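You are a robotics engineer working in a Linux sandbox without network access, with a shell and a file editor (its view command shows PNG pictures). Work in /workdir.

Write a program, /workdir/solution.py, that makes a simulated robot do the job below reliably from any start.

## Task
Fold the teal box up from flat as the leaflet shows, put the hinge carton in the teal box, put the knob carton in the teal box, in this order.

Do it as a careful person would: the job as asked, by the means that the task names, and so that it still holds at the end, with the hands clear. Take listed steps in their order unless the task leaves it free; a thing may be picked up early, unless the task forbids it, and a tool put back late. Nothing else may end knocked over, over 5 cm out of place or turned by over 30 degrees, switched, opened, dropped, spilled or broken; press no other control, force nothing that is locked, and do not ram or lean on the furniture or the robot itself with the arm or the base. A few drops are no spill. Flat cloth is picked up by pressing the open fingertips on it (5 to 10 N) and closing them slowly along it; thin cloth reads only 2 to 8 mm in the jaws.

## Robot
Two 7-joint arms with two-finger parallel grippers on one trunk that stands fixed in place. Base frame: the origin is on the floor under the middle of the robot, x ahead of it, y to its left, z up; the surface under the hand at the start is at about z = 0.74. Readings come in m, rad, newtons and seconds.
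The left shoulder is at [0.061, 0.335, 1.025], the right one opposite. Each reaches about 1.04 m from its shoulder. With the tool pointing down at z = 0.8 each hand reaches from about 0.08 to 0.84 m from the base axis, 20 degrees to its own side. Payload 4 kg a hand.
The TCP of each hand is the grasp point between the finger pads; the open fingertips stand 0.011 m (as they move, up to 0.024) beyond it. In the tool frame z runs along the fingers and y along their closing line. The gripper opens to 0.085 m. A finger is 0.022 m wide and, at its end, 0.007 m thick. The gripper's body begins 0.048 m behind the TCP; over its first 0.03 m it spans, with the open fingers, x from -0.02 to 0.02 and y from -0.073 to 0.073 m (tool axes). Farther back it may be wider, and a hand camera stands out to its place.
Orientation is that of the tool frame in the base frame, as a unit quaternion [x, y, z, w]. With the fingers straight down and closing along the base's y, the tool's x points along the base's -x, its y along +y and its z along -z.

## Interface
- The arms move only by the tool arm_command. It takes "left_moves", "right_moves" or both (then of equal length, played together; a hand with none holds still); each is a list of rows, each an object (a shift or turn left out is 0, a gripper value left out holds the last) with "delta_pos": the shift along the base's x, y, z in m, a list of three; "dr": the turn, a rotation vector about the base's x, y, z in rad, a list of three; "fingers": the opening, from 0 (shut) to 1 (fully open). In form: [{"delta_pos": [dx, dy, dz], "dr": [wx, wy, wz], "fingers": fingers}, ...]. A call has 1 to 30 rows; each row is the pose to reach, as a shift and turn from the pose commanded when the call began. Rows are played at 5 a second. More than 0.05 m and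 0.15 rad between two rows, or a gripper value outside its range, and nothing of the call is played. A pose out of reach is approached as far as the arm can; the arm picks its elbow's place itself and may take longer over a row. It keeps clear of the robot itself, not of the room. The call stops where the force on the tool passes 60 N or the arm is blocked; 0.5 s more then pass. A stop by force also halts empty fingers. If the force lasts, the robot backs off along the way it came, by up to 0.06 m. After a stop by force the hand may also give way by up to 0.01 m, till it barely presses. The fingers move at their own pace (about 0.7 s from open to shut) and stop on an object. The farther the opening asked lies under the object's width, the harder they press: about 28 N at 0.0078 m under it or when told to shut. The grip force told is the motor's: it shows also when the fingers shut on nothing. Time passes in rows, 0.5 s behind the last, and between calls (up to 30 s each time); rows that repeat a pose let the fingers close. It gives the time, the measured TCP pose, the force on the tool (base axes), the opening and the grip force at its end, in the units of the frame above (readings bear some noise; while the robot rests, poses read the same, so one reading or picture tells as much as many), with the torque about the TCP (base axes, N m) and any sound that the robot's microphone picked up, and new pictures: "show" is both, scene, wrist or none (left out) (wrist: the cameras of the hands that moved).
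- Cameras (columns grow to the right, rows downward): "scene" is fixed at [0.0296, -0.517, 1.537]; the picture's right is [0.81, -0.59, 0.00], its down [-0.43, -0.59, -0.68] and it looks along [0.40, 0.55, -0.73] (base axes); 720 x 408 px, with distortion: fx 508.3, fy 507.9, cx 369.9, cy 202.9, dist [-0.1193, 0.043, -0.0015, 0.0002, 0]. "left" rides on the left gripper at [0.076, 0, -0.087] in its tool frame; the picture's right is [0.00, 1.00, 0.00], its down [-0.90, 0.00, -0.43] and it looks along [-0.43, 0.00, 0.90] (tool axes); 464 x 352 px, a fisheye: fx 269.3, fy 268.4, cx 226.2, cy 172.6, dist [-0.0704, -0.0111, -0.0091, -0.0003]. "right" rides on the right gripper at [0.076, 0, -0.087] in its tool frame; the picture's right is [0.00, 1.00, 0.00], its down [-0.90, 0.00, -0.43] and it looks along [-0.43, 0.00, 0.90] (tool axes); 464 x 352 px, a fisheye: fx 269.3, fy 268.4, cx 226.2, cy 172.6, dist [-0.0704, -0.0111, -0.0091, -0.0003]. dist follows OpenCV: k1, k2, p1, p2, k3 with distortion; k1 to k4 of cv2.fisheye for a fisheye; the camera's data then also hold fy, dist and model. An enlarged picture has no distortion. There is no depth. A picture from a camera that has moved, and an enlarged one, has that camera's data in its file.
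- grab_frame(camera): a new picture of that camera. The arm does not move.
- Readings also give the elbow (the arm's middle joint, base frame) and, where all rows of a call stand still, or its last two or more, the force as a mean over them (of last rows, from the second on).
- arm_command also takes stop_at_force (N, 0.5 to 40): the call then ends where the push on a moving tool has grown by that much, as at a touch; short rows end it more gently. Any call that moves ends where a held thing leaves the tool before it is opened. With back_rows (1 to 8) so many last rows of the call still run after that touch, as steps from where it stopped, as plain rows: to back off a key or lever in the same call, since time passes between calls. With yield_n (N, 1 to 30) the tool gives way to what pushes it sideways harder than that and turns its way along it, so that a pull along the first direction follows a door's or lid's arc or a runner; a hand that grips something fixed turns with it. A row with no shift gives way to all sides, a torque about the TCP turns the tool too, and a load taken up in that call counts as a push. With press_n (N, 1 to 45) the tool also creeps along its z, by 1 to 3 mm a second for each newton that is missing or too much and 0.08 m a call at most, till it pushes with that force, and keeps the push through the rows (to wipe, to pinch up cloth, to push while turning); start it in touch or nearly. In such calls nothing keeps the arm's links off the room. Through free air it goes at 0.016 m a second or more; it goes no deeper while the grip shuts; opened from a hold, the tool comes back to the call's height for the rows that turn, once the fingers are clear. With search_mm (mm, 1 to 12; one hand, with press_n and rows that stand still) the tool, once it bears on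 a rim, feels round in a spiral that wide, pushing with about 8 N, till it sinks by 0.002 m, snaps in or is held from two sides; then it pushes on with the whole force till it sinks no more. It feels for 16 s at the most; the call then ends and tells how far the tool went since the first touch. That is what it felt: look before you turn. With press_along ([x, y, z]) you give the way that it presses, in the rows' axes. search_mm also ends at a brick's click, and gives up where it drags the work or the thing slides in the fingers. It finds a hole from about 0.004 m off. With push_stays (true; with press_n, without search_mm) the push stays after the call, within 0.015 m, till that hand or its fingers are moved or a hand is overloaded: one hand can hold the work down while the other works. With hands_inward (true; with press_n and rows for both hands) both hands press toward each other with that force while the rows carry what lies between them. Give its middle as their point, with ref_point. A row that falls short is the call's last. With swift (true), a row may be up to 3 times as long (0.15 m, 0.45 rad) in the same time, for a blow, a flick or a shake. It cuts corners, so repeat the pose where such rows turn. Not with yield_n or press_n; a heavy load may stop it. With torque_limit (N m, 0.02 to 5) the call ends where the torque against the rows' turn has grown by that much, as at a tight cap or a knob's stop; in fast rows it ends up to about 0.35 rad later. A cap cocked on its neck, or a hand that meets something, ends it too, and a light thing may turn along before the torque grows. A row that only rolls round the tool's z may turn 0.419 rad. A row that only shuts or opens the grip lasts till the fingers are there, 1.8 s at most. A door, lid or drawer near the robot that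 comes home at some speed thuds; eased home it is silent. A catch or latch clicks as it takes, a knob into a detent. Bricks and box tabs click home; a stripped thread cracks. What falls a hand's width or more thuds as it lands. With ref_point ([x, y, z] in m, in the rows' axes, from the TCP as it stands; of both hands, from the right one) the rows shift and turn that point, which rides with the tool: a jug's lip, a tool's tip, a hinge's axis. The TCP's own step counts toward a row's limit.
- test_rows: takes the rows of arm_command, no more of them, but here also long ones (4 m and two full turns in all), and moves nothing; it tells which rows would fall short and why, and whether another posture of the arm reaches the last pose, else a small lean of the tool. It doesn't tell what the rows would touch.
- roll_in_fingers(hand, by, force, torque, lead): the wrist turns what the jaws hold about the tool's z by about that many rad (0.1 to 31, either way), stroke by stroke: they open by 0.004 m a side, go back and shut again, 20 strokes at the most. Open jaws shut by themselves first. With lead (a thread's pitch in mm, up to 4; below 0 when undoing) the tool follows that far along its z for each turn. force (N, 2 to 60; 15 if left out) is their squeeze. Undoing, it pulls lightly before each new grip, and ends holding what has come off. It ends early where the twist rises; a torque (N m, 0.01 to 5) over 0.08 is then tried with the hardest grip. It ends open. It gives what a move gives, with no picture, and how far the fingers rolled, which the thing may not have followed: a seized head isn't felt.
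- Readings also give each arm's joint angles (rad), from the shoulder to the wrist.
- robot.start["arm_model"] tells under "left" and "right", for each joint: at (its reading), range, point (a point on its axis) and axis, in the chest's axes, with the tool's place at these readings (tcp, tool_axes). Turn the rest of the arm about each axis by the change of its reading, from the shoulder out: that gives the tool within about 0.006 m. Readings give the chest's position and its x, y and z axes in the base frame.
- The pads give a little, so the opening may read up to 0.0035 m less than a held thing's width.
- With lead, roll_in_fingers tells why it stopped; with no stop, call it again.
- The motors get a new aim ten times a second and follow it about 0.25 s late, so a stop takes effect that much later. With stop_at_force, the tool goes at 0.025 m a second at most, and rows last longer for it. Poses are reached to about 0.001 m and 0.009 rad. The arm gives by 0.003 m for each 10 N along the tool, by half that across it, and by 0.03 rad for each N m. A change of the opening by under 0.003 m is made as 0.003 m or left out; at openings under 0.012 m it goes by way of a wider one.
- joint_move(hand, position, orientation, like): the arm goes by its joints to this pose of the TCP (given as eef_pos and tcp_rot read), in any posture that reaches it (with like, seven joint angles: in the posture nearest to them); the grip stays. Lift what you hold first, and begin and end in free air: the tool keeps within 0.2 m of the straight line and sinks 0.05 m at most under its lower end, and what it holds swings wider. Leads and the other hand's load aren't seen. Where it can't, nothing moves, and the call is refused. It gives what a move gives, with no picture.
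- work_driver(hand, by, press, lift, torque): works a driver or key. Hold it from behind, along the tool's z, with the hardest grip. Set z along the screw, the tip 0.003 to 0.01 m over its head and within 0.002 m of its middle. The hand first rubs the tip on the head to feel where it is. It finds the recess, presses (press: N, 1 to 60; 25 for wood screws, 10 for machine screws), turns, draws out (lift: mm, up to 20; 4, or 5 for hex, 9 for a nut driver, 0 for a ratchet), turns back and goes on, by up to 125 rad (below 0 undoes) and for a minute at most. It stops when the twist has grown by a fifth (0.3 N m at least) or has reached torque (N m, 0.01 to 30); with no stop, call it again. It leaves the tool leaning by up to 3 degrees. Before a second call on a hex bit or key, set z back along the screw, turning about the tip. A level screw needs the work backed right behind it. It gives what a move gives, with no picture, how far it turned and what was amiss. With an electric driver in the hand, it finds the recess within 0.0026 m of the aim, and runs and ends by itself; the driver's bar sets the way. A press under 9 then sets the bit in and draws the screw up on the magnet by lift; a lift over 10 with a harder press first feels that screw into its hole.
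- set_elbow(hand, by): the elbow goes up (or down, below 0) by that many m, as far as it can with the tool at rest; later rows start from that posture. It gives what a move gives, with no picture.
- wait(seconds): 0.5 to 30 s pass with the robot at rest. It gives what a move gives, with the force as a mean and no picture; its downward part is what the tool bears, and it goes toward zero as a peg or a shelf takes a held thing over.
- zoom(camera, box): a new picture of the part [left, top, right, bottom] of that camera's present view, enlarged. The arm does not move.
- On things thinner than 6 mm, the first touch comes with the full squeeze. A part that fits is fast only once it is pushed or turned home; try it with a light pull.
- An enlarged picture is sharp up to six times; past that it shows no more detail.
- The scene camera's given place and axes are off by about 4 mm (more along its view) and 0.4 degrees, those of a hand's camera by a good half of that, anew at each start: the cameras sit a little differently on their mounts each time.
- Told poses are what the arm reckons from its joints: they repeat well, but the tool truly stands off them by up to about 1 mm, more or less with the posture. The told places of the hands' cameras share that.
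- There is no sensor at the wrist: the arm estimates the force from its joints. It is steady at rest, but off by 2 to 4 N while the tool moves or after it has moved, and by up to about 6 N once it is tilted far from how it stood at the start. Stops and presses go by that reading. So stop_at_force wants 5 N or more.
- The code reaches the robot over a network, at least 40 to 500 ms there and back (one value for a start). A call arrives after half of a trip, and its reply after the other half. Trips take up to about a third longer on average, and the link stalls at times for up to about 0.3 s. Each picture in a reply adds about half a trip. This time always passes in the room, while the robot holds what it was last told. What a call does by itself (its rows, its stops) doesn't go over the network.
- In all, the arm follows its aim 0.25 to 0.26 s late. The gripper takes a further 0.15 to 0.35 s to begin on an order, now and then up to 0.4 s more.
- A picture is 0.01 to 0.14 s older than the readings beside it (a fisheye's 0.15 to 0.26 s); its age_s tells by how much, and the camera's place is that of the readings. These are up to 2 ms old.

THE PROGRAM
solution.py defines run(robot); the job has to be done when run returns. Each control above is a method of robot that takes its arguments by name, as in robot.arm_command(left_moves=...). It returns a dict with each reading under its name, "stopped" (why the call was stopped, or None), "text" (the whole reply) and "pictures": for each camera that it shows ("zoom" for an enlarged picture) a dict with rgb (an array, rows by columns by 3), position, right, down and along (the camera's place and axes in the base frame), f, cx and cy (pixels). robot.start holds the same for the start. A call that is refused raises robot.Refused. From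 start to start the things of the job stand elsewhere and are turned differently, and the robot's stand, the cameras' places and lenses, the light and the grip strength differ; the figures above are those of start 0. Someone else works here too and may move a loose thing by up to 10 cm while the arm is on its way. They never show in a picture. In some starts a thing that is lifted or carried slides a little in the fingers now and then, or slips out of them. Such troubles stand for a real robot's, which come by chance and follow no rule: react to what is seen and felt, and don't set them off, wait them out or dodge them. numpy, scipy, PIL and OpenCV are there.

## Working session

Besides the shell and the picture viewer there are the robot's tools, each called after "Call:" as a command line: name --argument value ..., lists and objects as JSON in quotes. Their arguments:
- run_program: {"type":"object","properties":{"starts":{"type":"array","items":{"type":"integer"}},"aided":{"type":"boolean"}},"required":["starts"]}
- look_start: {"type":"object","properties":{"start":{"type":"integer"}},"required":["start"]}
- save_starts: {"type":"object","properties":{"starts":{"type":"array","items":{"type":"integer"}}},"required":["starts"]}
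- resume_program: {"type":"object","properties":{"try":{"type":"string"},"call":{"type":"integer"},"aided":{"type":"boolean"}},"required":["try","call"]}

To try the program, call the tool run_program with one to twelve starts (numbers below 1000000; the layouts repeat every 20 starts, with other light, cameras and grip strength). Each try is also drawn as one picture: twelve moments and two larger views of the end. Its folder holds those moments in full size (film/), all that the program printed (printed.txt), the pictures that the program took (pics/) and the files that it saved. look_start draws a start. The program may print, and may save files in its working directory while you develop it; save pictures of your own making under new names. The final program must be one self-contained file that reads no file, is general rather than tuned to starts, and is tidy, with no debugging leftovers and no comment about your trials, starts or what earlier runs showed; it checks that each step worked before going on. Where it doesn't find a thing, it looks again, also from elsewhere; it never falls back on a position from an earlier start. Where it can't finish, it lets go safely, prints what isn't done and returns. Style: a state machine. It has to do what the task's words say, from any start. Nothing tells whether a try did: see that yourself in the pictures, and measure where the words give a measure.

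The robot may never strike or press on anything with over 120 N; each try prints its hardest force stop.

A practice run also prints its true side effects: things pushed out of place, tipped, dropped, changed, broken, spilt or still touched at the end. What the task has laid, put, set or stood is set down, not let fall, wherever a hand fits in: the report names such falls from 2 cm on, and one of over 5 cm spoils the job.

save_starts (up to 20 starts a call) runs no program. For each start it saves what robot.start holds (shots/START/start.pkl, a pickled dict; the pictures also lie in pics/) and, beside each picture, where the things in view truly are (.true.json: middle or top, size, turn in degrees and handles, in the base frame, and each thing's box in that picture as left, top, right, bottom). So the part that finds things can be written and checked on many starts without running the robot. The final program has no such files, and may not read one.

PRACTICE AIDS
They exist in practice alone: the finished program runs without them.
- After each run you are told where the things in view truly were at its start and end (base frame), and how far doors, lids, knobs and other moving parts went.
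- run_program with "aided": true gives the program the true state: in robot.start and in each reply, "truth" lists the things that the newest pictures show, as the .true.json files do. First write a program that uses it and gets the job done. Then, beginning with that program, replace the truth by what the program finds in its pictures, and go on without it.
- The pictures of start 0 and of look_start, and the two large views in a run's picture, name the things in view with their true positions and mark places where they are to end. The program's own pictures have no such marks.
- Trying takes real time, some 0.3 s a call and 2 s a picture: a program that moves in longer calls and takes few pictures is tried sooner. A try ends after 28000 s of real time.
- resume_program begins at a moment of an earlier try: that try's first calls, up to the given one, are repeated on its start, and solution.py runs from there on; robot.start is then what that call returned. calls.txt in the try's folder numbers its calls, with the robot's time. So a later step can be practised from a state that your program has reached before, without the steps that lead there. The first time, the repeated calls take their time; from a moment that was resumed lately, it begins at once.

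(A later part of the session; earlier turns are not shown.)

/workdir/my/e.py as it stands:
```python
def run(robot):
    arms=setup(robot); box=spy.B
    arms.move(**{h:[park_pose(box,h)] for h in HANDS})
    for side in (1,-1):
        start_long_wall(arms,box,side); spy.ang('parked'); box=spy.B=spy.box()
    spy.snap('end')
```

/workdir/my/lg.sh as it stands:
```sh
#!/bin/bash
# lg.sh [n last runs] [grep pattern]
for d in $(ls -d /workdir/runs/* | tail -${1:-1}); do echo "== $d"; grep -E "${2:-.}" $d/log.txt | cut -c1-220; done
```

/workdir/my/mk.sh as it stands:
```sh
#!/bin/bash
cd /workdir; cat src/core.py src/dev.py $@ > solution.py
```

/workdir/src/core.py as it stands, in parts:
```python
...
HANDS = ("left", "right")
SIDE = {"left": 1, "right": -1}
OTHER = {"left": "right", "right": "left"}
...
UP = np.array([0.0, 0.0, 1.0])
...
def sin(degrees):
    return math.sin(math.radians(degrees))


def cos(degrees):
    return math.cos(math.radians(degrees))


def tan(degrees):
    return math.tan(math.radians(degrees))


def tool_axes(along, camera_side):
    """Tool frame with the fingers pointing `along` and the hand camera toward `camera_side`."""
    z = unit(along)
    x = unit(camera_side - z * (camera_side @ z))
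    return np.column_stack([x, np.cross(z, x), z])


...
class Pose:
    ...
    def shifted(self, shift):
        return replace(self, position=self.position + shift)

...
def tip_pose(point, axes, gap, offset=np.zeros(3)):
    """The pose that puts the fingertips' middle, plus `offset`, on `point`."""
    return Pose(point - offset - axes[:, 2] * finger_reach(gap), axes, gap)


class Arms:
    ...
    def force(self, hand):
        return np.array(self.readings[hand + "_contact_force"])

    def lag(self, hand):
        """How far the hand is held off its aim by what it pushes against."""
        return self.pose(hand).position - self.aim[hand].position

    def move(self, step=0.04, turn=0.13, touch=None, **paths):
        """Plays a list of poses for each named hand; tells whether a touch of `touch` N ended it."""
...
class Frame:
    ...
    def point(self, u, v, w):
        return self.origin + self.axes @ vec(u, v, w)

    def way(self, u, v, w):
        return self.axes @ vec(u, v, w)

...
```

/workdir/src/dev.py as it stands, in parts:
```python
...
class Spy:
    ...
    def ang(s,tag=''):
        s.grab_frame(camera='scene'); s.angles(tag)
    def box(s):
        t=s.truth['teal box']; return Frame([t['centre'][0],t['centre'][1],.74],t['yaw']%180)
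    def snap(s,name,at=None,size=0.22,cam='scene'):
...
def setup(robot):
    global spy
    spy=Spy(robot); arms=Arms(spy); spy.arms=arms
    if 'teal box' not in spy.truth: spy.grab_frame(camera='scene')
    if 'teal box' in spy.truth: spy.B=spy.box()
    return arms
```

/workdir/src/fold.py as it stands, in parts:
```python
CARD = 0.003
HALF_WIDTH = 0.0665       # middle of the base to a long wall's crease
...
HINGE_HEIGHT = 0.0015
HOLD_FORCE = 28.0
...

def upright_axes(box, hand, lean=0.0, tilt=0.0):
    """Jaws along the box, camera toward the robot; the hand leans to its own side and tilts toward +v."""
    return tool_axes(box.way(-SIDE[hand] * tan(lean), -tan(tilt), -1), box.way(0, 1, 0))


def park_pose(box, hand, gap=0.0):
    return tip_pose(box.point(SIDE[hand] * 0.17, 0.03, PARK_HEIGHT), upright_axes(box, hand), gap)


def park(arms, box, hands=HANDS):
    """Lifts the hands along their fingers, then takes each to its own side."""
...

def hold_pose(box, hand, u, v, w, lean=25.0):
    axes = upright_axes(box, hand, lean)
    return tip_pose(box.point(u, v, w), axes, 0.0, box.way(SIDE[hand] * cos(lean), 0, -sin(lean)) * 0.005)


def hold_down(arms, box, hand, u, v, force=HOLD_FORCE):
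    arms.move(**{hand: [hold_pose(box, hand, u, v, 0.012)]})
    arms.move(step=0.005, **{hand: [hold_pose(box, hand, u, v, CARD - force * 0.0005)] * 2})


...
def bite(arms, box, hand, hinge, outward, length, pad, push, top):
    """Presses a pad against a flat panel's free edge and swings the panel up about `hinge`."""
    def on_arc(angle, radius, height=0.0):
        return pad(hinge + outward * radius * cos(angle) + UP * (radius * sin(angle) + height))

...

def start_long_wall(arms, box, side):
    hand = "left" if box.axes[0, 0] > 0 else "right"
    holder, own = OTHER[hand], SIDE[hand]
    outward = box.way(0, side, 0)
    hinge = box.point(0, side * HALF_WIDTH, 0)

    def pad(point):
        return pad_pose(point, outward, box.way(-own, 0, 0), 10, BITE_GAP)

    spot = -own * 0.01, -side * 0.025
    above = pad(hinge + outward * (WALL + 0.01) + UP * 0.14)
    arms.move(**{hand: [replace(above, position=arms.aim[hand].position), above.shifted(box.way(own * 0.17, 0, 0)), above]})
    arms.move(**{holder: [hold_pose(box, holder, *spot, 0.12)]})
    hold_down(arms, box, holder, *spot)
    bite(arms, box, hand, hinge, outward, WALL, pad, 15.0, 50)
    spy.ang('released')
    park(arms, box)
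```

Call:
run_program --starts '[13]' --aided true

```text
start 13: the program crashed; ended at 17 s after 7 calls; force stops 0; side effects: kit box is still touched; picture: runs/014_start13/film.png
truly, at the start (base frame, m): teal box middle [0.391, 0.001, 0.741], turned 77.0 degrees; hinge carton middle [0.53, 0.279, 0.754], turned 161.0 degrees; teal box inside top [0.387, 0.002, 0.743], turned 77.0 degrees; knob carton middle [0.512, -0.33, 0.754], turned -22.0 degrees; teal box right inner wall middle [0.438, 0.205, 0.741], turned to 0.0 degrees (shut 90.0, open 0.0); teal box right wall top middle [0.43, 0.172, 0.741], turned to 0.0 degrees (shut 90.0, open 0.0); teal box left front ear middle [0.456, -0.152, 0.741], turned to 0.0 degrees (shut 90.0, open 0.0); teal box left wall top middle [0.352, -0.169, 0.741], turned to 0.0 degrees (shut 90.0, open 0.0); teal box left outer wall middle [0.36, -0.135, 0.741], turned to 0.0 degrees (shut 90.0, open 0.0); teal box left inner wall middle [0.345, -0.203, 0.741], turned to 0.0 degrees (shut 90.0, open 0.0); teal box right outer wall middle [0.423, 0.138, 0.741], turned to 0.0 degrees (shut 90.0, open 0.0); teal box right front ear middle [0.516, 0.111, 0.741], turned to 0.0 degrees (shut 90.0, open 0.0); teal box right back ear middle [0.327, 0.154, 0.741], turned to 0.0 degrees (shut 90.0, open 0.0); teal box front wall middle [0.487, -0.021, 0.741], turned to 0.0 degrees (shut 90.0, open 0.0); teal box left back ear middle [0.267, -0.108, 0.741], turned to 0.0 degrees (shut 90.0, open 0.0); leaflet middle [0.723, -0.162, 0.873], turned -87.0 degrees
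truly, at the end (base frame, m): teal box middle [0.391, 0.001, 0.741], turned 77.0 degrees; hinge carton middle [0.53, 0.279, 0.754], turned 161.0 degrees; teal box inside top [0.387, 0.002, 0.743], turned 77.0 degrees; knob carton middle [0.512, -0.33, 0.754], turned -22.0 degrees; teal box back wall middle [0.296, 0.023, 0.741], turned to -0.0 degrees (shut 90.0, open 0.0); teal box front wall middle [0.487, -0.02, 0.741], turned to 0.0 degrees (shut 90.0, open 0.0); teal box left outer wall middle [0.36, -0.135, 0.741], turned to 0.0 degrees (shut 90.0, open 0.0); teal box left back ear middle [0.267, -0.108, 0.741], turned to 0.0 degrees (shut 90.0, open 0.0); teal box left front ear middle [0.456, -0.152, 0.741], turned to 0.0 degrees (shut 90.0, open 0.0); teal box right back ear middle [0.327, 0.154, 0.741], turned to 0.0 degrees (shut 90.0, open 0.0); teal box right outer wall middle [0.423, 0.138, 0.741], turned to 0.0 degrees (shut 90.0, open 0.0); teal box left wall top middle [0.352, -0.169, 0.742], turned to -0.0 degrees (shut 90.0, open 0.0); teal box right front ear middle [0.516, 0.111, 0.741], turned to 0.0 degrees (shut 90.0, open 0.0); teal box right wall top middle [0.43, 0.172, 0.742], turned to -0.0 degrees (shut 90.0, open 0.0); teal box left inner wall middle [0.345, -0.202, 0.742], turned to -0.0 degrees (shut 90.0, open 0.0); teal box right inner wall middle [0.438, 0.205, 0.742], turned to -0.0 degrees (shut 90.0, open 0.0)
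truly, parts that move: teal box right inner wall turns from 90 (shut) to 0 (open) degrees: 0 at the start, 0 to 0 on the way, -0 at the end; teal box right wall top turns from 90 (shut) to 0 (open) degrees: 0 at the start, 0 to 0 on the way, -0 at the end; teal box left front ear turns from 90 (shut) to 0 (open) degrees: 0 at the start, 0 to 0 on the way, 0 at the end; teal box left wall top turns from 90 (shut) to 0 (open) degrees: 0 at the start, 0 to 0 on the way, -0 at the end; teal box left outer wall turns from 90 (shut) to 0 (open) degrees: 0 at the start, 0 to 0 on the way, 0 at the end; teal box left inner wall turns from 90 (shut) to 0 (open) degrees: 0 at the start, 0 to 0 on the way, -0 at the end; teal box right outer wall turns from 90 (shut) to 0 (open) degrees: 0 at the start, 0 to 0 on the way, 0 at the end; teal box right front ear turns from 90 (shut) to 0 (open) degrees: 0 at the start, 0 to 0 on the way, 0 at the end
Traceback (most recent call last):
  File "solution.py", line 322, in run
    start_long_wall(arms,box,side); spy.ang('parked'); box=spy.B=spy.box()
    ~~~~~~~~~~~~~~~^^^^^^^^^^^^^^^
  File "solution.py", line 315, in start_long_wall
    bite(arms, box, hand, hinge, outward, WALL, pad, 15.0, 50)
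    ~~~~^^^^^^^^^^^^^^^^^^^^^^^^^^^^^^^^^^^^^^^^^^^^^^^^^^^^^^
  File "solution.py", line 289, in bite
    arms.move(step=0.005, **{hand: [on_arc(0, length + 0.01, floor - 0.0005), on_arc(0, radius, floor - 0.0005)]})
    ~~~~~~~~~^^^^^^^^^^^^^^^^^^^^^^^^^^^^^^^^^^^^^^^^^^^^^^^^^^^^^^^^^^^^^^^^^^^^^^^^^^^^^^^^^^^^^^^^^^^^^^^^^^^^^
  File "solution.py", line 107, in move
    reply = self.robot.arm_command(**arguments)
  File "solution.py", line 192, in arm_command
    if c<0.002: print('CLEARANCE',c); raise RuntimeError('clearance')
                                      ^^^^^^^^^^^^^^^^^^^^^^^^^^^^^^^
RuntimeError: clearance
```

```bash
cd /workdir && my/lg.sh
```

```text
== /workdir/runs/014_start13
#1 l:170,30,220.0 e1,0,0 F-2,-1,0 r:-170,30,219.8 e0,0,0 F-2,-1,2 
#2 l:0,125,142.0 e0,1,-1 F1,-2,0 o29.9 
#3 r:-5,-24,121.9 e0,0,0 F1,0,0 c9
#4 r:-5,-24,14.2 e0,0,0 F1,-1,1 c20
#5 r:-4,-24,2.9 e0,1,12 F-3,2,26 c31
#6 l:0,125,12.8 e0,0,0 F-1,-1,1 o29.9 r:-4,-24,2.9 e0,1,12 F-3,2,27 c14
#7 l:0,126,3.0 e-1,1,4 F-1,1,13 o30.7 r:-4,-24,2.9 e0,1,12 F-3,2,26 c13
CLEARANCE -0.0003471950190676934
```

```bash
cd /workdir && python3 - <<'EOF'
s=open('src/fold.py').read()
s=s.replace('''def upright_axes(box, hand, lean=0.0, tilt=0.0):
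    """Jaws along the box, camera toward the robot; the hand leans to its own side and tilts toward +v."""
    return tool_axes(box.way(-SIDE[hand] * tan(lean), -tan(tilt), -1), box.way(0, 1, 0))''','''def upright_axes(box, hand, lean=0.0, tilt=0.0, swing=0.0):
    """Jaws along the box, camera toward the robot; the hand may lean and swing its camera to its own side."""
    own = SIDE[hand]
    return tool_axes(box.way(-own * tan(lean), -tan(tilt), -1), box.way(own * sin(swing), cos(swing), 0))''')
s=s.replace('''def hold_pose(box, hand, u, v, w, lean=25.0):
    axes = upright_axes(box, hand, lean)
    return tip_pose(box.point(u, v, w), axes, 0.0, box.way(SIDE[hand] * cos(lean), 0, -sin(lean)) * 0.005)


def hold_down(arms, box, hand, u, v, force=HOLD_FORCE):
    arms.move(**{hand: [hold_pose(box, hand, u, v, 0.012)]})
    arms.move(step=0.005, **{hand: [hold_pose(box, hand, u, v, CARD - force * 0.0005)] * 2})
''','''def hold_down(arms, box, hand, u, v, force=HOLD_FORCE, lean=25.0, swing=0.0):
    heel = box.way(SIDE[hand] * cos(lean), 0, -sin(lean)) * 0.005
    contact = tip_pose(box.point(u, v, CARD), upright_axes(box, hand, lean, swing=swing), 0.0, heel)
    arms.move(**{hand: [contact.shifted(UP * 0.12), contact.shifted(UP * 0.01)]})
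    arms.move(step=0.005, **{hand: [contact.shifted(-UP * force * 0.0005)] * 2})
''')
s=s.replace('''    arms.move(**{holder: [hold_pose(box, holder, *spot, 0.12)]})
    hold_down(arms, box, holder, *spot)''','''    hold_down(arms, box, holder, *spot, swing=40)''')
open('src/fold.py','w').write(s)
EOF
my/mk.sh src/fold.py my/e.py
```

```text
(no output)
```

Call:
run_program --starts '[13]' --aided true

```text
start 13: the program crashed; ended at 24 s after 13 calls; force stops 0; side effects: kit box is still touched; kit box back is still touched; picture: runs/015_start13/film.png
truly, at the start (base frame, m): teal box middle [0.391, 0.001, 0.741], turned 77.0 degrees; hinge carton middle [0.53, 0.279, 0.754], turned 161.0 degrees; teal box inside top [0.387, 0.002, 0.743], turned 77.0 degrees; knob carton middle [0.512, -0.33, 0.754], turned -22.0 degrees; teal box right inner wall middle [0.438, 0.205, 0.741], turned to 0.0 degrees (shut 90.0, open 0.0); teal box right wall top middle [0.43, 0.172, 0.741], turned to 0.0 degrees (shut 90.0, open 0.0); teal box left front ear middle [0.456, -0.152, 0.741], turned to 0.0 degrees (shut 90.0, open 0.0); teal box left wall top middle [0.352, -0.169, 0.741], turned to 0.0 degrees (shut 90.0, open 0.0); teal box left outer wall middle [0.36, -0.135, 0.741], turned to 0.0 degrees (shut 90.0, open 0.0); teal box left inner wall middle [0.345, -0.203, 0.741], turned to 0.0 degrees (shut 90.0, open 0.0); teal box right outer wall middle [0.423, 0.138, 0.741], turned to 0.0 degrees (shut 90.0, open 0.0); teal box right front ear middle [0.516, 0.111, 0.741], turned to 0.0 degrees (shut 90.0, open 0.0); teal box right back ear middle [0.327, 0.154, 0.741], turned to 0.0 degrees (shut 90.0, open 0.0); teal box front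 wall middle [0.487, -0.021, 0.741], turned to 0.0 degrees (shut 90.0, open 0.0); teal box left back ear middle [0.267, -0.108, 0.741], turned to 0.0 degrees (shut 90.0, open 0.0); leaflet middle [0.723, -0.162, 0.873], turned -87.0 degrees
truly, at the end (base frame, m): teal box middle [0.403, 0.0, 0.741], turned 76.0 degrees; hinge carton middle [0.53, 0.279, 0.754], turned 161.0 degrees; teal box inside top [0.399, 0.001, 0.743], turned 76.0 degrees; knob carton middle [0.512, -0.33, 0.754], turned -22.0 degrees; teal box back wall middle [0.308, 0.023, 0.747], turned to 10.0 degrees (shut 90.0, open 0.0); teal box front wall middle [0.499, -0.023, 0.742], turned to 0.0 degrees (shut 90.0, open 0.0); teal box left outer wall middle [0.37, -0.136, 0.742], turned to 0.1 degrees (shut 90.0, open 0.0); teal box left back ear middle [0.278, -0.108, 0.747], turned to 0.1 degrees (shut 90.0, open 0.0); teal box right back ear middle [0.341, 0.154, 0.747], turned to 0.0 degrees (shut 90.0, open 0.0); teal box left front ear middle [0.466, -0.153, 0.742], turned to 0.0 degrees (shut 90.0, open 0.0); teal box right outer wall middle [0.436, 0.136, 0.742], turned to 0.0 degrees (shut 90.0, open 0.0); teal box left wall top middle [0.362, -0.17, 0.742], turned to 0.0 degrees (shut 90.0, open 0.0); teal box right front ear middle [0.529, 0.109, 0.742], turned to 0.0 degrees (shut 90.0, open 0.0); teal box right wall top middle [0.444, 0.17, 0.742], turned to -0.0 degrees (shut 90.0, open 0.0); teal box left inner wall middle [0.354, -0.203, 0.742], turned to 0.0 degrees (shut 90.0, open 0.0); teal box right inner wall middle [0.452, 0.204, 0.742], turned to -0.0 degrees (shut 90.0, open 0.0)
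truly, parts that move: teal box right inner wall turns from 90 (shut) to 0 (open) degrees: 0 at the start, 0 to 0 on the way, -0 at the end; teal box right wall top turns from 90 (shut) to 0 (open) degrees: 0 at the start, 0 to 0 on the way, -0 at the end; teal box left front ear turns from 90 (shut) to 0 (open) degrees: 0 at the start, 0 to 0 on the way, 0 at the end; teal box left wall top turns from 90 (shut) to 0 (open) degrees: 0 at the start, 0 to 0 on the way, 0 at the end; teal box left outer wall turns from 90 (shut) to 0 (open) degrees: 0 at the start, 0 to 0.1 on the way, 0.1 at the end; teal box left inner wall turns from 90 (shut) to 0 (open) degrees: 0 at the start, 0 to 0 on the way, 0 at the end; teal box right outer wall turns from 90 (shut) to 0 (open) degrees: 0 at the start, 0 to 0.1 on the way, 0 at the end; teal box right front ear turns from 90 (shut) to 0 (open) degrees: 0 at the start, 0 to 0 on the way, 0 at the end
Traceback (most recent call last):
  File "solution.py", line 319, in run
    start_long_wall(arms,box,side); spy.ang('parked'); box=spy.B=spy.box()
    ~~~~~~~~~~~~~~~^^^^^^^^^^^^^^^
  File "solution.py", line 312, in start_long_wall
    bite(arms, box, hand, hinge, outward, WALL, pad, 15.0, 50)
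    ~~~~^^^^^^^^^^^^^^^^^^^^^^^^^^^^^^^^^^^^^^^^^^^^^^^^^^^^^^
  File "solution.py", line 293, in bite
    arms.move(**{hand: [on_arc(a, radius, floor + 0.001) for a in np.arange(goal, angle, -4)[::-1]]})
    ~~~~~~~~~^^^^^^^^^^^^^^^^^^^^^^^^^^^^^^^^^^^^^^^^^^^^^^^^^^^^^^^^^^^^^^^^^^^^^^^^^^^^^^^^^^^^^^^^
  File "solution.py", line 107, in move
    reply = self.robot.arm_command(**arguments)
  File "solution.py", line 192, in arm_command
    if c<0.002: print('CLEARANCE',c); raise RuntimeError('clearance')
                                      ^^^^^^^^^^^^^^^^^^^^^^^^^^^^^^^
RuntimeError: clearance
```

```bash
cd /workdir && my/lg.sh
```

```text
== /workdir/runs/015_start13
#1 l:170,30,220.1 e0,0,0 F-2,-2,0 r:-170,30,219.7 e-1,0,0 F-1,-1,2 
#2 l:0,125,142.2 e0,0,0 F1,-2,0 o29.9 
#3 r:-5,-24,15.3 e0,0,0 F0,0,1 c23
#4 r:-5,-25,5.4 e0,0,14 F-7,3,33 
#5 l:0,126,12.7 e0,1,0 F-2,-1,2 o29.9 r:-5,-25,5.4 e0,0,14 F-7,3,33 
#6 l:0,127,2.9 e0,2,4 F0,0,13 o30.7 r:-5,-25,5.4 e0,0,14 F-7,3,33 
#7 l:0,108,3.3 e1,8,1 F0,13,7 o32.5 r:-4,-27,5.5 e0,-2,14 F-5,1,31 c17
#8 l:1,106,4.3 e1,6,-2 F-1,10,-1 o31.9 r:-4,-28,5.7 e1,-3,14 F-5,1,31 c17
  > 3 N=14 r=48.5 d1,-6,-0.0  Nw=1
#10 l:2,103,9.3 e2,8,-2 F0,9,-1 o31.9 r:-3,-29,5.3 e1,-4,14 F-5,-1,30 c12
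  > 10 N=11 r=44.5 d2,-9,-0.0  Nw=5
#12 l:2,99,14.5 e2,9,-3 F0,13,-2 o32.8 r:-4,-31,5.5 e1,-6,14 F-4,-2,29 c8
  > 20 N=9 r=40.5 d2,-12,-1.0  Nw=10
CLEARANCE 0.0001977091571997297
```

```bash
cd /workdir && python3 - <<'EOF'
s=open('src/fold.py').read()
s=s.replace('''force=HOLD_FORCE, lean=25.0, swing=0.0):
    heel = box.way(SIDE[hand] * cos(lean), 0, -sin(lean)) * 0.005
    contact = tip_pose(box.point(u, v, CARD), upright_axes(box, hand, lean, swing=swing), 0.0, heel)''','''force=HOLD_FORCE, lean=25.0, tilt=0.0):
    axes = upright_axes(box, hand, lean, tilt)
    heel = -0.005 * axes[:, 1] * np.sign(axes[2, 1]) - 0.008 * axes[:, 0] * np.clip(axes[2, 0] * 10, -1, 1)
    contact = tip_pose(box.point(u, v, CARD), axes, 0.0, heel)''')
s=s.replace('*spot, swing=40)','*spot, lean=20, tilt=-side * 25)')
a=s.index('    def on_arc'); b=s.index('def start_long_wall')
s=s[:a]+'''    def on_arc(angle, depth, height=0.0):
        return pad(hinge + outward * (length * cos(angle) - depth) + UP * (length * sin(angle) + height))

    arms.move(**{hand: [on_arc(0, -0.01, 0.01)]})
    free = arms.force(hand)
    arms.move(step=0.005, **{hand: [on_arc(0, -0.01, -0.002)] * 2})
    floor = arms.lag(hand)[2] - 0.002
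    depth = 0.0012 * push
    arms.move(step=0.005, **{hand: [on_arc(0, -0.01, floor - 0.0005), on_arc(0, depth, floor - 0.0005)]})
    angle = 0
    for goal in (3, 15, 30, top):
        pushed = (arms.force(hand) - free) @ (outward * cos(angle) + UP * sin(angle))
        if angle:
            depth += np.clip(0.001 * (push - pushed), -0.004, 0.006)
        arms.move(**{hand: [on_arc(a, depth, floor) for a in np.arange(goal, angle, -4)[::-1]]})
        angle = goal
        spy.ang('%d N=%.0f depth=%.1f' % (angle, pushed, depth * 1000))
    arms.move(step=0.01, **{hand: [on_arc(top, -0.015)]})


'''+s[b:]
open('src/fold.py','w').write(s)
EOF
my/mk.sh src/fold.py my/e.py
```

```text
(no output)
```

Call:
run_program --starts '[13]' --aided true

```text
start 13: the program ran to its end; ended at 80 s after 42 calls; force stops 0; side effects: none; picture: runs/016_start13/film.png
truly, at the start (base frame, m): teal box middle [0.391, 0.001, 0.741], turned 77.0 degrees; hinge carton middle [0.53, 0.279, 0.754], turned 161.0 degrees; teal box inside top [0.387, 0.002, 0.743], turned 77.0 degrees; knob carton middle [0.512, -0.33, 0.754], turned -22.0 degrees; teal box right inner wall middle [0.438, 0.205, 0.741], turned to 0.0 degrees (shut 90.0, open 0.0); teal box right wall top middle [0.43, 0.172, 0.741], turned to 0.0 degrees (shut 90.0, open 0.0); teal box left front ear middle [0.456, -0.152, 0.741], turned to 0.0 degrees (shut 90.0, open 0.0); teal box left wall top middle [0.352, -0.169, 0.741], turned to 0.0 degrees (shut 90.0, open 0.0); teal box left outer wall middle [0.36, -0.135, 0.741], turned to 0.0 degrees (shut 90.0, open 0.0); teal box left inner wall middle [0.345, -0.203, 0.741], turned to 0.0 degrees (shut 90.0, open 0.0); teal box right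 outer wall middle [0.423, 0.138, 0.741], turned to 0.0 degrees (shut 90.0, open 0.0); teal box right front ear middle [0.516, 0.111, 0.741], turned to 0.0 degrees (shut 90.0, open 0.0); teal box right back ear middle [0.327, 0.154, 0.741], turned to 0.0 degrees (shut 90.0, open 0.0); teal box front wall middle [0.487, -0.021, 0.741], turned to 0.0 degrees (shut 90.0, open 0.0); teal box left back ear middle [0.267, -0.108, 0.741], turned to 0.0 degrees (shut 90.0, open 0.0); leaflet middle [0.723, -0.162, 0.873], turned -87.0 degrees
truly, at the end (base frame, m): teal box middle [0.394, -0.003, 0.741], turned 77.0 degrees; hinge carton middle [0.53, 0.279, 0.754], turned 161.0 degrees; teal box inside top [0.39, -0.003, 0.743], turned 77.0 degrees; knob carton middle [0.512, -0.33, 0.754], turned -22.0 degrees; teal box right wall top middle [0.433, 0.167, 0.742], turned to -0.0 degrees (shut 90.0, open 0.0); teal box left wall top middle [0.355, -0.174, 0.742], turned to 0.0 degrees (shut 90.0, open 0.0); teal box left outer wall middle [0.363, -0.14, 0.742], turned to 0.0 degrees (shut 90.0, open 0.0); teal box right outer wall middle [0.425, 0.133, 0.742], turned to 0.0 degrees (shut 90.0, open 0.0); teal box right inner wall middle [0.44, 0.2, 0.742], turned to -0.0 degrees (shut 90.0, open 0.0); teal box left inner wall middle [0.347, -0.207, 0.742], turned to 0.0 degrees (shut 90.0, open 0.0); teal box left back ear middle [0.269, -0.113, 0.742], turned to 0.0 degrees (shut 90.0, open 0.0); teal box right back ear middle [0.329, 0.149, 0.742], turned to 0.0 degrees (shut 90.0, open 0.0); teal box right front ear middle [0.515, 0.107, 0.756], turned to 0.0 degrees (shut 90.0, open 0.0); teal box left front ear middle [0.455, -0.156, 0.756], turned to 0.0 degrees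 (shut 90.0, open 0.0); teal box back wall middle [0.298, 0.018, 0.742], turned to 0.5 degrees (shut 90.0, open 0.0); teal box front wall middle [0.486, -0.024, 0.756], turned to 27.7 degrees (shut 90.0, open 0.0)
truly, parts that move: teal box right inner wall turns from 90 (shut) to 0 (open) degrees: 0 at the start, 0 to 0 on the way, -0 at the end; teal box right wall top turns from 90 (shut) to 0 (open) degrees: 0 at the start, 0 to 0 on the way, -0 at the end; teal box left front ear turns from 90 (shut) to 0 (open) degrees: 0 at the start, 0 to 0 on the way, 0 at the end; teal box left wall top turns from 90 (shut) to 0 (open) degrees: 0 at the start, 0 to 0 on the way, 0 at the end; teal box left outer wall turns from 90 (shut) to 0 (open) degrees: 0 at the start, 0 to 0.1 on the way, 0 at the end; teal box left inner wall turns from 90 (shut) to 0 (open) degrees: 0 at the start, 0 to 0 on the way, 0 at the end; teal box right outer wall turns from 90 (shut) to 0 (open) degrees: 0 at the start, 0 to 0.1 on the way, 0 at the end; teal box right front ear turns from 90 (shut) to 0 (open) degrees: 0 at the start, 0 to 0 on the way, 0 at the end
```

```bash
cd /workdir && my/lg.sh
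```

```text
== /workdir/runs/016_start13
#1 l:170,30,220.1 e0,0,0 F-2,-2,0 r:-170,30,219.7 e-1,0,0 F-1,-1,2 
#2 l:0,125,142.3 e0,0,0 F1,-2,-1 o29.9 
#3 r:-6,-16,17.6 e0,1,0 F-1,0,-1 c29
#4 r:-6,-17,6.6 e0,0,13 F-6,3,29 
#5 l:0,124,12.9 e0,-1,0 F-3,-1,2 o29.9 r:-6,-17,6.6 e0,0,13 F-6,3,29 c37
#6 l:0,125,3.1 e0,0,2 F1,-2,9 o30.4 r:-6,-17,6.6 e0,0,13 F-6,3,28 
#7 l:0,106,3.4 e0,8,1 F-1,14,10 o33.1 r:-5,-22,6.6 e1,-4,13 F-4,-2,26 c21
#8 l:1,103,4.3 e1,6,-2 F0,9,-1 o31.9 r:-5,-24,6.8 e1,-6,13 F-3,-4,25 c21
  > 3 N=15 depth=18.0 d2,-10,-0.0  Nw=1
#10 l:0,89,19.1 e0,-1,0 F-2,-2,0 o29.9 r:-5,-25,6.5 e1,-7,13 F-3,-5,25 c17
  > 15 N=10 depth=23.4 d2,-13,-0.0 
#12 l:0,76,34.7 e0,-1,0 F-1,-2,0 o30.4 r:-5,-25,6.5 e1,-7,13 F-3,-5,25 c9
  > 30 N=-2 depth=29.4 d2,-13,-0.0 
#14 l:0,56,52.0 e0,0,0 F-1,-1,-1 o30.4 r:-5,-25,6.5 e1,-7,13 F-3,-5,25 c4
  > 50 N=-2 depth=35.4 d2,-13,-0.0 
#16 l:0,107,51.4 e0,-1,0 F-2,-3,0 o30.4 r:-5,-25,6.5 e1,-7,13 F-3,-5,25 c8
  > released d2,-13,-0.0 
#18 l:0,122,139.6 e0,0,0 F-2,-2,0 o30.4 r:-60,-85,140.2 e-1,0,0 F0,0,-1 
#19 l:169,26,220.7 e-1,0,0 F-2,-3,0 o30.4 r:-162,39,222.8 e0,0,-1 F1,0,0 
#20 l:168,30,219.8 e-1,0,0 F-2,-3,1 r:-170,30,219.7 e-1,0,0 F1,0,1 
  > parked d-1,-12,-0.0 
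#22 l:0,-125,142.0 e0,0,-1 F-1,-2,1 o29.9 
#23 r:-6,17,17.5 e0,0,0 F0,-2,1 
#24 r:-6,17,6.5 e0,0,13 F-7,2,30 
#25 l:0,-125,12.8 e0,0,0 F-3,-2,2 o29.9 r:-6,17,6.5 e0,0,13 F-7,2,30 
#26 l:0,-125,3.0 e0,0,2 F2,-2,6 o29.9 r:-6,17,6.5 e0,0,13 F-7,2,30 
#27 l:2,-105,4.8 e2,-8,2 F-2,-16,0 o32.5 r:-5,20,6.7 e1,3,13 F-5,6,30 
#28 l:2,-105,7.9 e2,-8,1 F-2,-16,-1 o32.5 r:-5,20,6.7 e1,3,13 F-5,6,30 
  > 3 N=14 depth=18.0 d1,6,-0.0  Fw=4
#30 l:2,-102,21.6 e2,-8,2 F-3,-17,-1 o32.5 r:-5,20,6.7 e1,3,13 F-5,6,30 
  > 15 N=14 depth=18.9 d1,6,-0.0  Fw=17
#32 l:2,-95,37.7 e2,-8,3 F-2,-14,1 o31.9 r:-5,20,6.7 e1,3,13 F-5,6,30 c39
  > 30 N=14 depth=19.9 d2,7,-0.0  Fw=34
#34 l:2,-75,57.0 e2,-6,5 F0,-11,7 o31.6 r:-5,20,6.7 e1,3,13 F-5,6,30 c25
  > 50 N=11 depth=24.3 d2,7,-0.0  Fw=59
#36 l:0,-106,50.8 e1,1,0 F-3,-1,0 o29.9 r:-5,20,6.7 e1,3,13 F-5,6,30 c33
  > released d2,7,-0.0  Fw=28
#38 l:0,-123,140.0 e1,0,0 F-2,-1,1 o29.9 r:-60,86,140.5 e-1,0,0 F1,-1,2 
#39 l:170,34,220.4 e1,1,-1 F-3,-3,0 o29.9 r:-162,20,223.7 e0,0,0 F1,0,1 
#40 l:170,30,220.0 e0,0,0 F-3,-1,1 r:-170,30,220.7 e-1,0,1 F0,0,0 
  > parked d-2,8,-0.0  Fw=28
  > end d0,0,-0.0  Fw=28
```

```bash
cd /workdir && python3 - <<'EOF'
s=open('src/fold.py').read()
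a=s.index('    depth = 0.0012 * push'); b=s.index('def start_long_wall')
s=s[:a]+'''    depth = 0.001 * push
    arms.move(step=0.005, **{hand: [on_arc(0, -0.01, floor - 0.0005), on_arc(0, depth, floor - 0.0005), on_arc(2, depth, floor)]})
    for _ in range(4):
        missing = push - (arms.force(hand) - free) @ outward
        if missing < 1.5:
            break
        depth += min(0.0015 * missing, 0.008)
        arms.move(step=0.005, **{hand: [on_arc(2, depth, floor)]})
    spy.ang('depth=%.1f' % (depth * 1000))
    arms.move(**{hand: [on_arc(a, depth, floor) for a in np.arange(top, 2, -4)[::-1]]})
    spy.ang('top')
    arms.move(step=0.01, **{hand: [on_arc(top, -0.015)]})


'''+s[b:]
s=s.replace('''*spot, lean=20, tilt=-side * 25)''','''*spot, force=38, lean=20, tilt=-side * 25)
    arms.move(**{holder: [arms.aim[holder].shifted(outward * 0.005)]})''').replace('pad, 15.0, 50)','pad, 18.0, 38)')
s+='''

def push_long_wall(arms, box, side, angles):
    hand = "left" if box.axes[0, 0] > 0 else "right"
    holder, own = OTHER[hand], SIDE[hand]
    axes = upright_axes(box, hand, 15, side * 20)

    def on_arc(angle, radius=0.052):
        corner = box.point(own * 0.03, side * (HALF_WIDTH + radius * cos(angle)), HINGE_HEIGHT + radius * sin(angle))
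        return tip_pose(corner, axes, 0.0, -side * axes[:, 0] * 0.011)

    hold_down(arms, box, holder, -own * 0.03, -side * 0.02)
    start = on_arc(8, 0.08)
    arms.move(**{hand: [start.shifted(UP * 0.12), start]})
    last = 10
    for angle in angles:
        arms.move(**{hand: [on_arc(a) for a in np.arange(angle, last, -6)[::-1]]})
        spy.ang('push %d' % angle)
        last = angle - 55
        arms.move(**{hand: [on_arc(a) for a in np.arange(last, angle, 8)[::-1]]})
        spy.ang('back')
    park(arms, box)
'''
open('src/fold.py','w').write(s)
EOF
cat > my/e.py <<'EOF'
def run(robot):
    arms=setup(robot); box=spy.B
    arms.move(**{h:[park_pose(box,h)] for h in HANDS})
    for side in (1,-1):
        start_long_wall(arms,box,side); spy.ang('parked'); box=spy.B=spy.box()
    for side in (-1,1):
        push_long_wall(arms,box,side,(90,110,120,130)); spy.ang('parked'); box=spy.B=spy.box()
    spy.snap('end')
EOF
my/mk.sh src/fold.py my/e.py
```

```text
(no output)
```

Call:
run_program --starts '[13]' --aided true

```text
start 13: the program crashed; ended at 118 s after 57 calls; force stops 0; side effects: none; picture: runs/017_start13/film.png
truly, at the start (base frame, m): teal box middle [0.391, 0.001, 0.741], turned 77.0 degrees; hinge carton middle [0.53, 0.279, 0.754], turned 161.0 degrees; teal box inside top [0.387, 0.002, 0.743], turned 77.0 degrees; knob carton middle [0.512, -0.33, 0.754], turned -22.0 degrees; teal box right inner wall middle [0.438, 0.205, 0.741], turned to 0.0 degrees (shut 90.0, open 0.0); teal box right wall top middle [0.43, 0.172, 0.741], turned to 0.0 degrees (shut 90.0, open 0.0); teal box left front ear middle [0.456, -0.152, 0.741], turned to 0.0 degrees (shut 90.0, open 0.0); teal box left wall top middle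 [0.352, -0.169, 0.741], turned to 0.0 degrees (shut 90.0, open 0.0); teal box left outer wall middle [0.36, -0.135, 0.741], turned to 0.0 degrees (shut 90.0, open 0.0); teal box left inner wall middle [0.345, -0.203, 0.741], turned to 0.0 degrees (shut 90.0, open 0.0); teal box right outer wall middle [0.423, 0.138, 0.741], turned to 0.0 degrees (shut 90.0, open 0.0); teal box right front ear middle [0.516, 0.111, 0.741], turned to 0.0 degrees (shut 90.0, open 0.0); teal box right back ear middle [0.327, 0.154, 0.741], turned to 0.0 degrees (shut 90.0, open 0.0); teal box front wall middle [0.487, -0.021, 0.741], turned to 0.0 degrees (shut 90.0, open 0.0); teal box left back ear middle [0.267, -0.108, 0.741], turned to 0.0 degrees (shut 90.0, open 0.0); leaflet middle [0.723, -0.162, 0.873], turned -87.0 degrees
truly, at the end (base frame, m): teal box middle [0.392, -0.008, 0.741], turned 77.0 degrees; hinge carton middle [0.53, 0.279, 0.754], turned 161.0 degrees; teal box inside top [0.388, -0.007, 0.743], turned 77.0 degrees; knob carton middle [0.512, -0.33, 0.754], turned -22.0 degrees; teal box front wall middle [0.467, -0.026, 0.771], turned to 70.3 degrees (shut 90.0, open 0.0); teal box left front ear middle [0.436, -0.157, 0.77], turned to 0.0 degrees (shut 90.0, open 0.0); teal box left outer wall middle [0.36, -0.145, 0.742], turned to 0.0 degrees (shut 90.0, open 0.0); teal box back wall middle [0.297, 0.014, 0.75], turned to 15.6 degrees (shut 90.0, open 0.0); teal box left wall top middle [0.352, -0.179, 0.742], turned to 0.0 degrees (shut 90.0, open 0.0); teal box left back ear middle [0.268, -0.118, 0.75], turned to 0.1 degrees (shut 90.0, open 0.0); teal box right front ear middle [0.497, 0.106, 0.77], turned to 0.0 degrees (shut 90.0, open 0.0);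 teal box left inner wall middle [0.345, -0.212, 0.742], turned to 0.0 degrees (shut 90.0, open 0.0); teal box right outer wall middle [0.423, 0.128, 0.742], turned to 0.0 degrees (shut 90.0, open 0.0); teal box right wall top middle [0.431, 0.162, 0.742], turned to -0.0 degrees (shut 90.0, open 0.0); teal box right back ear middle [0.329, 0.145, 0.75], turned to 0.1 degrees (shut 90.0, open 0.0); teal box right inner wall middle [0.439, 0.196, 0.742], turned to -0.0 degrees (shut 90.0, open 0.0)
truly, parts that move: teal box right inner wall turns from 90 (shut) to 0 (open) degrees: 0 at the start, 0 to 0 on the way, -0 at the end; teal box right wall top turns from 90 (shut) to 0 (open) degrees: 0 at the start, 0 to 0 on the way, -0 at the end; teal box left front ear turns from 90 (shut) to 0 (open) degrees: 0 at the start, 0 to 0 on the way, 0 at the end; teal box left wall top turns from 90 (shut) to 0 (open) degrees: 0 at the start, 0 to 0 on the way, 0 at the end; teal box left outer wall turns from 90 (shut) to 0 (open) degrees: 0 at the start, 0 to 0.1 on the way, 0 at the end; teal box left inner wall turns from 90 (shut) to 0 (open) degrees: 0 at the start, 0 to 0 on the way, 0 at the end; teal box right outer wall turns from 90 (shut) to 0 (open) degrees: 0 at the start, 0 to 0.1 on the way, 0 at the end; teal box right front ear turns from 90 (shut) to 0 (open) degrees: 0 at the start, 0 to 0 on the way, 0 at the end
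Traceback (most recent call last):
  File "solution.py", line 346, in run
    push_long_wall(arms,box,side,(90,110,120,130)); spy.ang('parked'); box=spy.B=spy.box()
    ~~~~~~~~~~~~~~^^^^^^^^^^^^^^^^^^^^^^^^^^^^^^^^
  File "solution.py", line 329, in push_long_wall
    hold_down(arms, box, holder, -own * 0.03, -side * 0.02)
    ~~~~~~~~~^^^^^^^^^^^^^^^^^^^^^^^^^^^^^^^^^^^^^^^^^^^^^^
  File "solution.py", line 268, in hold_down
    arms.move(**{hand: [contact.shifted(UP * 0.12), contact.shifted(UP * 0.01)]})
    ~~~~~~~~~^^^^^^^^^^^^^^^^^^^^^^^^^^^^^^^^^^^^^^^^^^^^^^^^^^^^^^^^^^^^^^^^^^^^
  File "solution.py", line 115, in move
    raise Setback(reply["stopped"] or "a pose was out of reach")
<run_path>.Setback: a pose was out of reach
```

```bash
cd /workdir && my/lg.sh
```

```text
== /workdir/runs/017_start13
#1 l:170,30,220.1 e0,0,0 F-2,-2,0 r:-170,30,219.7 e-1,0,0 F-1,-1,2 
#2 l:0,125,142.3 e0,0,0 F1,-2,-1 o29.9 
#3 r:-6,-16,17.6 e0,1,0 F-1,0,-1 c29
#4 r:-6,-17,6.6 e0,0,18 F-9,4,39 
#5 r:-6,-17,6.4 e0,-5,18 F-8,-2,39 
#6 l:0,124,13.2 e0,0,1 F-1,-1,-1 o29.9 r:-6,-17,6.4 e0,-5,18 F-8,-1,39 c32
#7 l:0,125,3.3 e0,0,3 F1,-1,11 o29.9 r:-6,-17,6.5 e0,-5,18 F-8,-2,39 c37
#8 l:0,107,3.4 e1,10,-2 F-2,17,3 o33.6 r:-5,-20,6.3 e0,-7,18 F-7,-4,37 c18
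  > depth=18.0 d1,-5,-0.0 
#10 l:0,93,42.6 e1,9,0 F1,14,5 o33.6 r:-5,-20,6.3 e1,-7,18 F-6,-4,37 c15
  > top d1,-5,-0.0  Nw=39
#12 l:0,116,41.8 e0,0,0 F0,-3,0 o30.4 r:-5,-20,6.4 e1,-7,18 F-6,-4,38 c16
  > released d1,-5,-0.0  Nw=16
#14 l:0,133,140.0 e0,-1,0 F-1,-3,0 o30.4 r:-61,-83,140.5 e0,0,1 F1,0,-1 
#15 l:169,26,220.7 e0,0,0 F-2,-2,-1 o30.4 r:-162,40,223.0 e0,1,0 F1,-1,0 
#16 l:169,30,219.3 e0,1,-1 F-1,-2,1 r:-170,30,220.2 e0,0,0 F0,-1,0 
  > parked d-3,-4,-0.0  Nw=16
#18 l:1,-125,142.6 e1,0,0 F0,-3,-1 o29.9 
#19 r:-6,18,17.5 e0,0,0 F1,0,1 
#20 r:-6,18,6.5 e0,1,18 F-9,6,42 
#21 r:-6,18,6.4 e0,6,18 F-10,12,43 
#22 l:0,-125,12.9 e1,0,0 F-3,-3,-1 o29.9 r:-6,18,6.4 e0,5,18 F-10,12,43 
#23 l:0,-126,3.1 e0,-1,3 F-1,-1,6 o29.9 r:-6,18,6.4 e0,5,18 F-10,12,43 
#24 l:0,-111,10.4 e0,-13,5 F-3,-21,0 o33.6 r:-6,18,6.6 e0,5,18 F-10,12,44 
  > depth=18.0 d0,0,-0.0  Fw=7 Nw=16
#26 l:0,-92,48.3 e1,-8,6 F-1,-14,6 o31.9 r:-6,18,6.6 e0,6,18 F-10,12,43 c32
  > top d0,0,-0.0  Fw=46 Nw=16
#28 l:0,-117,41.6 e0,0,0 F-1,-2,2 o29.9 r:-5,18,6.6 e0,6,18 F-10,12,43 
  > released d0,0,-0.0  Fw=20 Nw=16
#30 l:0,-134,140.0 e0,0,0 F-1,-1,1 o29.9 r:-61,83,140.3 e0,1,0 F0,1,1 
#31 l:170,33,220.5 e1,0,0 F-2,-2,1 o29.9 r:-162,20,223.3 e0,0,0 F2,0,2 
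#32 l:170,29,220.7 e0,0,1 F-2,-2,0 r:-170,30,220.0 e0,0,0 F0,-2,0 
  > parked d-4,1,-0.0  Fw=20 Nw=16
#34 r:-25,20,15.0 e0,1,0 F1,-1,1 
#35 r:-26,20,2.8 e-1,0,12 F-5,3,29 
#36 l:28,-156,9.0 e0,0,0 F-1,-1,0 r:-26,20,2.8 e-1,0,12 F-5,3,29 
#37 l:29,-78,49.9 e1,-2,0 F-2,-7,-2 r:-25,20,2.8 e-1,0,12 F-5,3,30 
  > push 90 d0,0,-0.0  Fw=89 Nw=16
#39 l:29,-119,27.8 e0,0,0 F-3,-1,0 r:-25,20,2.8 e-1,0,12 F-5,2,30 
  > back d0,0,-0.0  Fw=45 Nw=16
#41 l:29,-60,48.0 e1,-2,1 F-2,-7,1 r:-25,20,2.8 e-1,0,12 F-5,2,30 
  > push 110 d0,0,-0.0  Fw=109 Nw=16
#43 l:29,-107,40.2 e0,-1,0 F-1,-1,0 r:-25,20,2.8 e0,0,12 F-5,3,30 
  > back d0,0,-0.0  Fw=58 Nw=16
#45 l:28,-52,44.3 e0,-2,1 F-2,-6,2 r:-25,20,2.8 e0,0,12 F-5,2,30 
  > push 120 d0,0,-0.0  Fw=119 Nw=16
#47 l:29,-99,44.4 e0,0,-1 F-1,0,2 r:-25,20,2.8 e0,0,12 F-5,3,30 
  > back d1,0,-0.0  Fw=67 Nw=16
#49 l:28,-44,39.0 e0,-1,1 F-3,-5,3 r:-25,20,2.8 e0,0,12 F-5,2,30 c32
  > push 130 d1,0,-0.0  Fw=129 Nw=16
#51 l:29,-91,48.5 e0,-1,0 F-2,-1,0 r:-25,20,2.8 e0,0,12 F-5,2,30 c37
  > back d1,0,-0.0  Fw=76 Nw=16
#53 l:54,-124,139.9 e1,0,0 F-2,-1,0 r:-95,20,139.8 e-1,1,0 F1,-1,0 
#54 l:164,37,222.5 e0,0,0 F-2,-1,1 r:-159,30,222.6 e0,0,0 F1,0,1 
#55 l:170,29,220.1 e0,-1,0 F-3,-1,0 r:-170,30,219.8 e0,1,0 F1,1,0 
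  > parked d-1,0,-0.0  Fw=70 Nw=16
#57 r:-34,-15,132.3 e-8,4,118 F1,-1,2  right hand out of reach, approached as far as the arm can: row 5 (row 5: joint 3, 7 at its end (1 is at the sh
```

```bash
cd /workdir
tail -3 runs/017_start13/log.txt | cut -c100-600; head -c 1500 runs/017_start13/calls.txt; ls runs/017_start13
```

```text
ow 5 (row 5: joint 3, 7 at its end (1 is at the sh
1 2.0 s arm_command
2 7.3 s arm_command
3 9.8 s arm_command
4 12.2 s arm_command
5 13.3 s arm_command
6 15.8 s arm_command
7 17.5 s arm_command
8 20.5 s arm_command
9 20.9 s grab_frame
10 23.8 s arm_command
11 24.1 s grab_frame
12 26.1 s arm_command
13 26.5 s grab_frame
14 28.7 s arm_command
15 31.6 s arm_command
16 35.3 s arm_command
17 35.7 s grab_frame
18 42.1 s arm_command
19 45.7 s arm_command
20 48.1 s arm_command
21 49.2 s arm_command
22 51.8 s arm_command
23 53.6 s arm_command
24 56.6 s arm_command
25 57.0 s grab_frame
26 60.0 s arm_command
27 60.4 s grab_frame
28 62.3 s arm_command
29 62.7 s grab_frame
30 64.9 s arm_command
31 68.2 s arm_command
32 71.8 s arm_command
33 72.1 s grab_frame
34 74.8 s arm_command
35 76.9 s arm_command
36 80.0 s arm_command
37 83.7 s arm_command
38 84.1 s grab_frame
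39 86.5 s arm_command
40 87.0 s grab_frame
41 90.7 s arm_command
42 91.1 s grab_frame
43 93.7 s arm_command
44 94.1 s grab_frame
45 97.4 s arm_command
46 97.8 s grab_frame
47 100.3 s arm_command
48 100.7 s grab_frame
49 104.0 s arm_command
50 104.5 s grab_frame
51 107.3 s arm_command
52 107.6 s grab_frame
53 109.8 s arm_command
54 113.0 s arm_command
55 114.8 s arm_command
56 115.1 s grab_frame
57 118.0 s arm_command
calls.txt
film
film.png
log.txt
pics
printed.txt
solution.py
```

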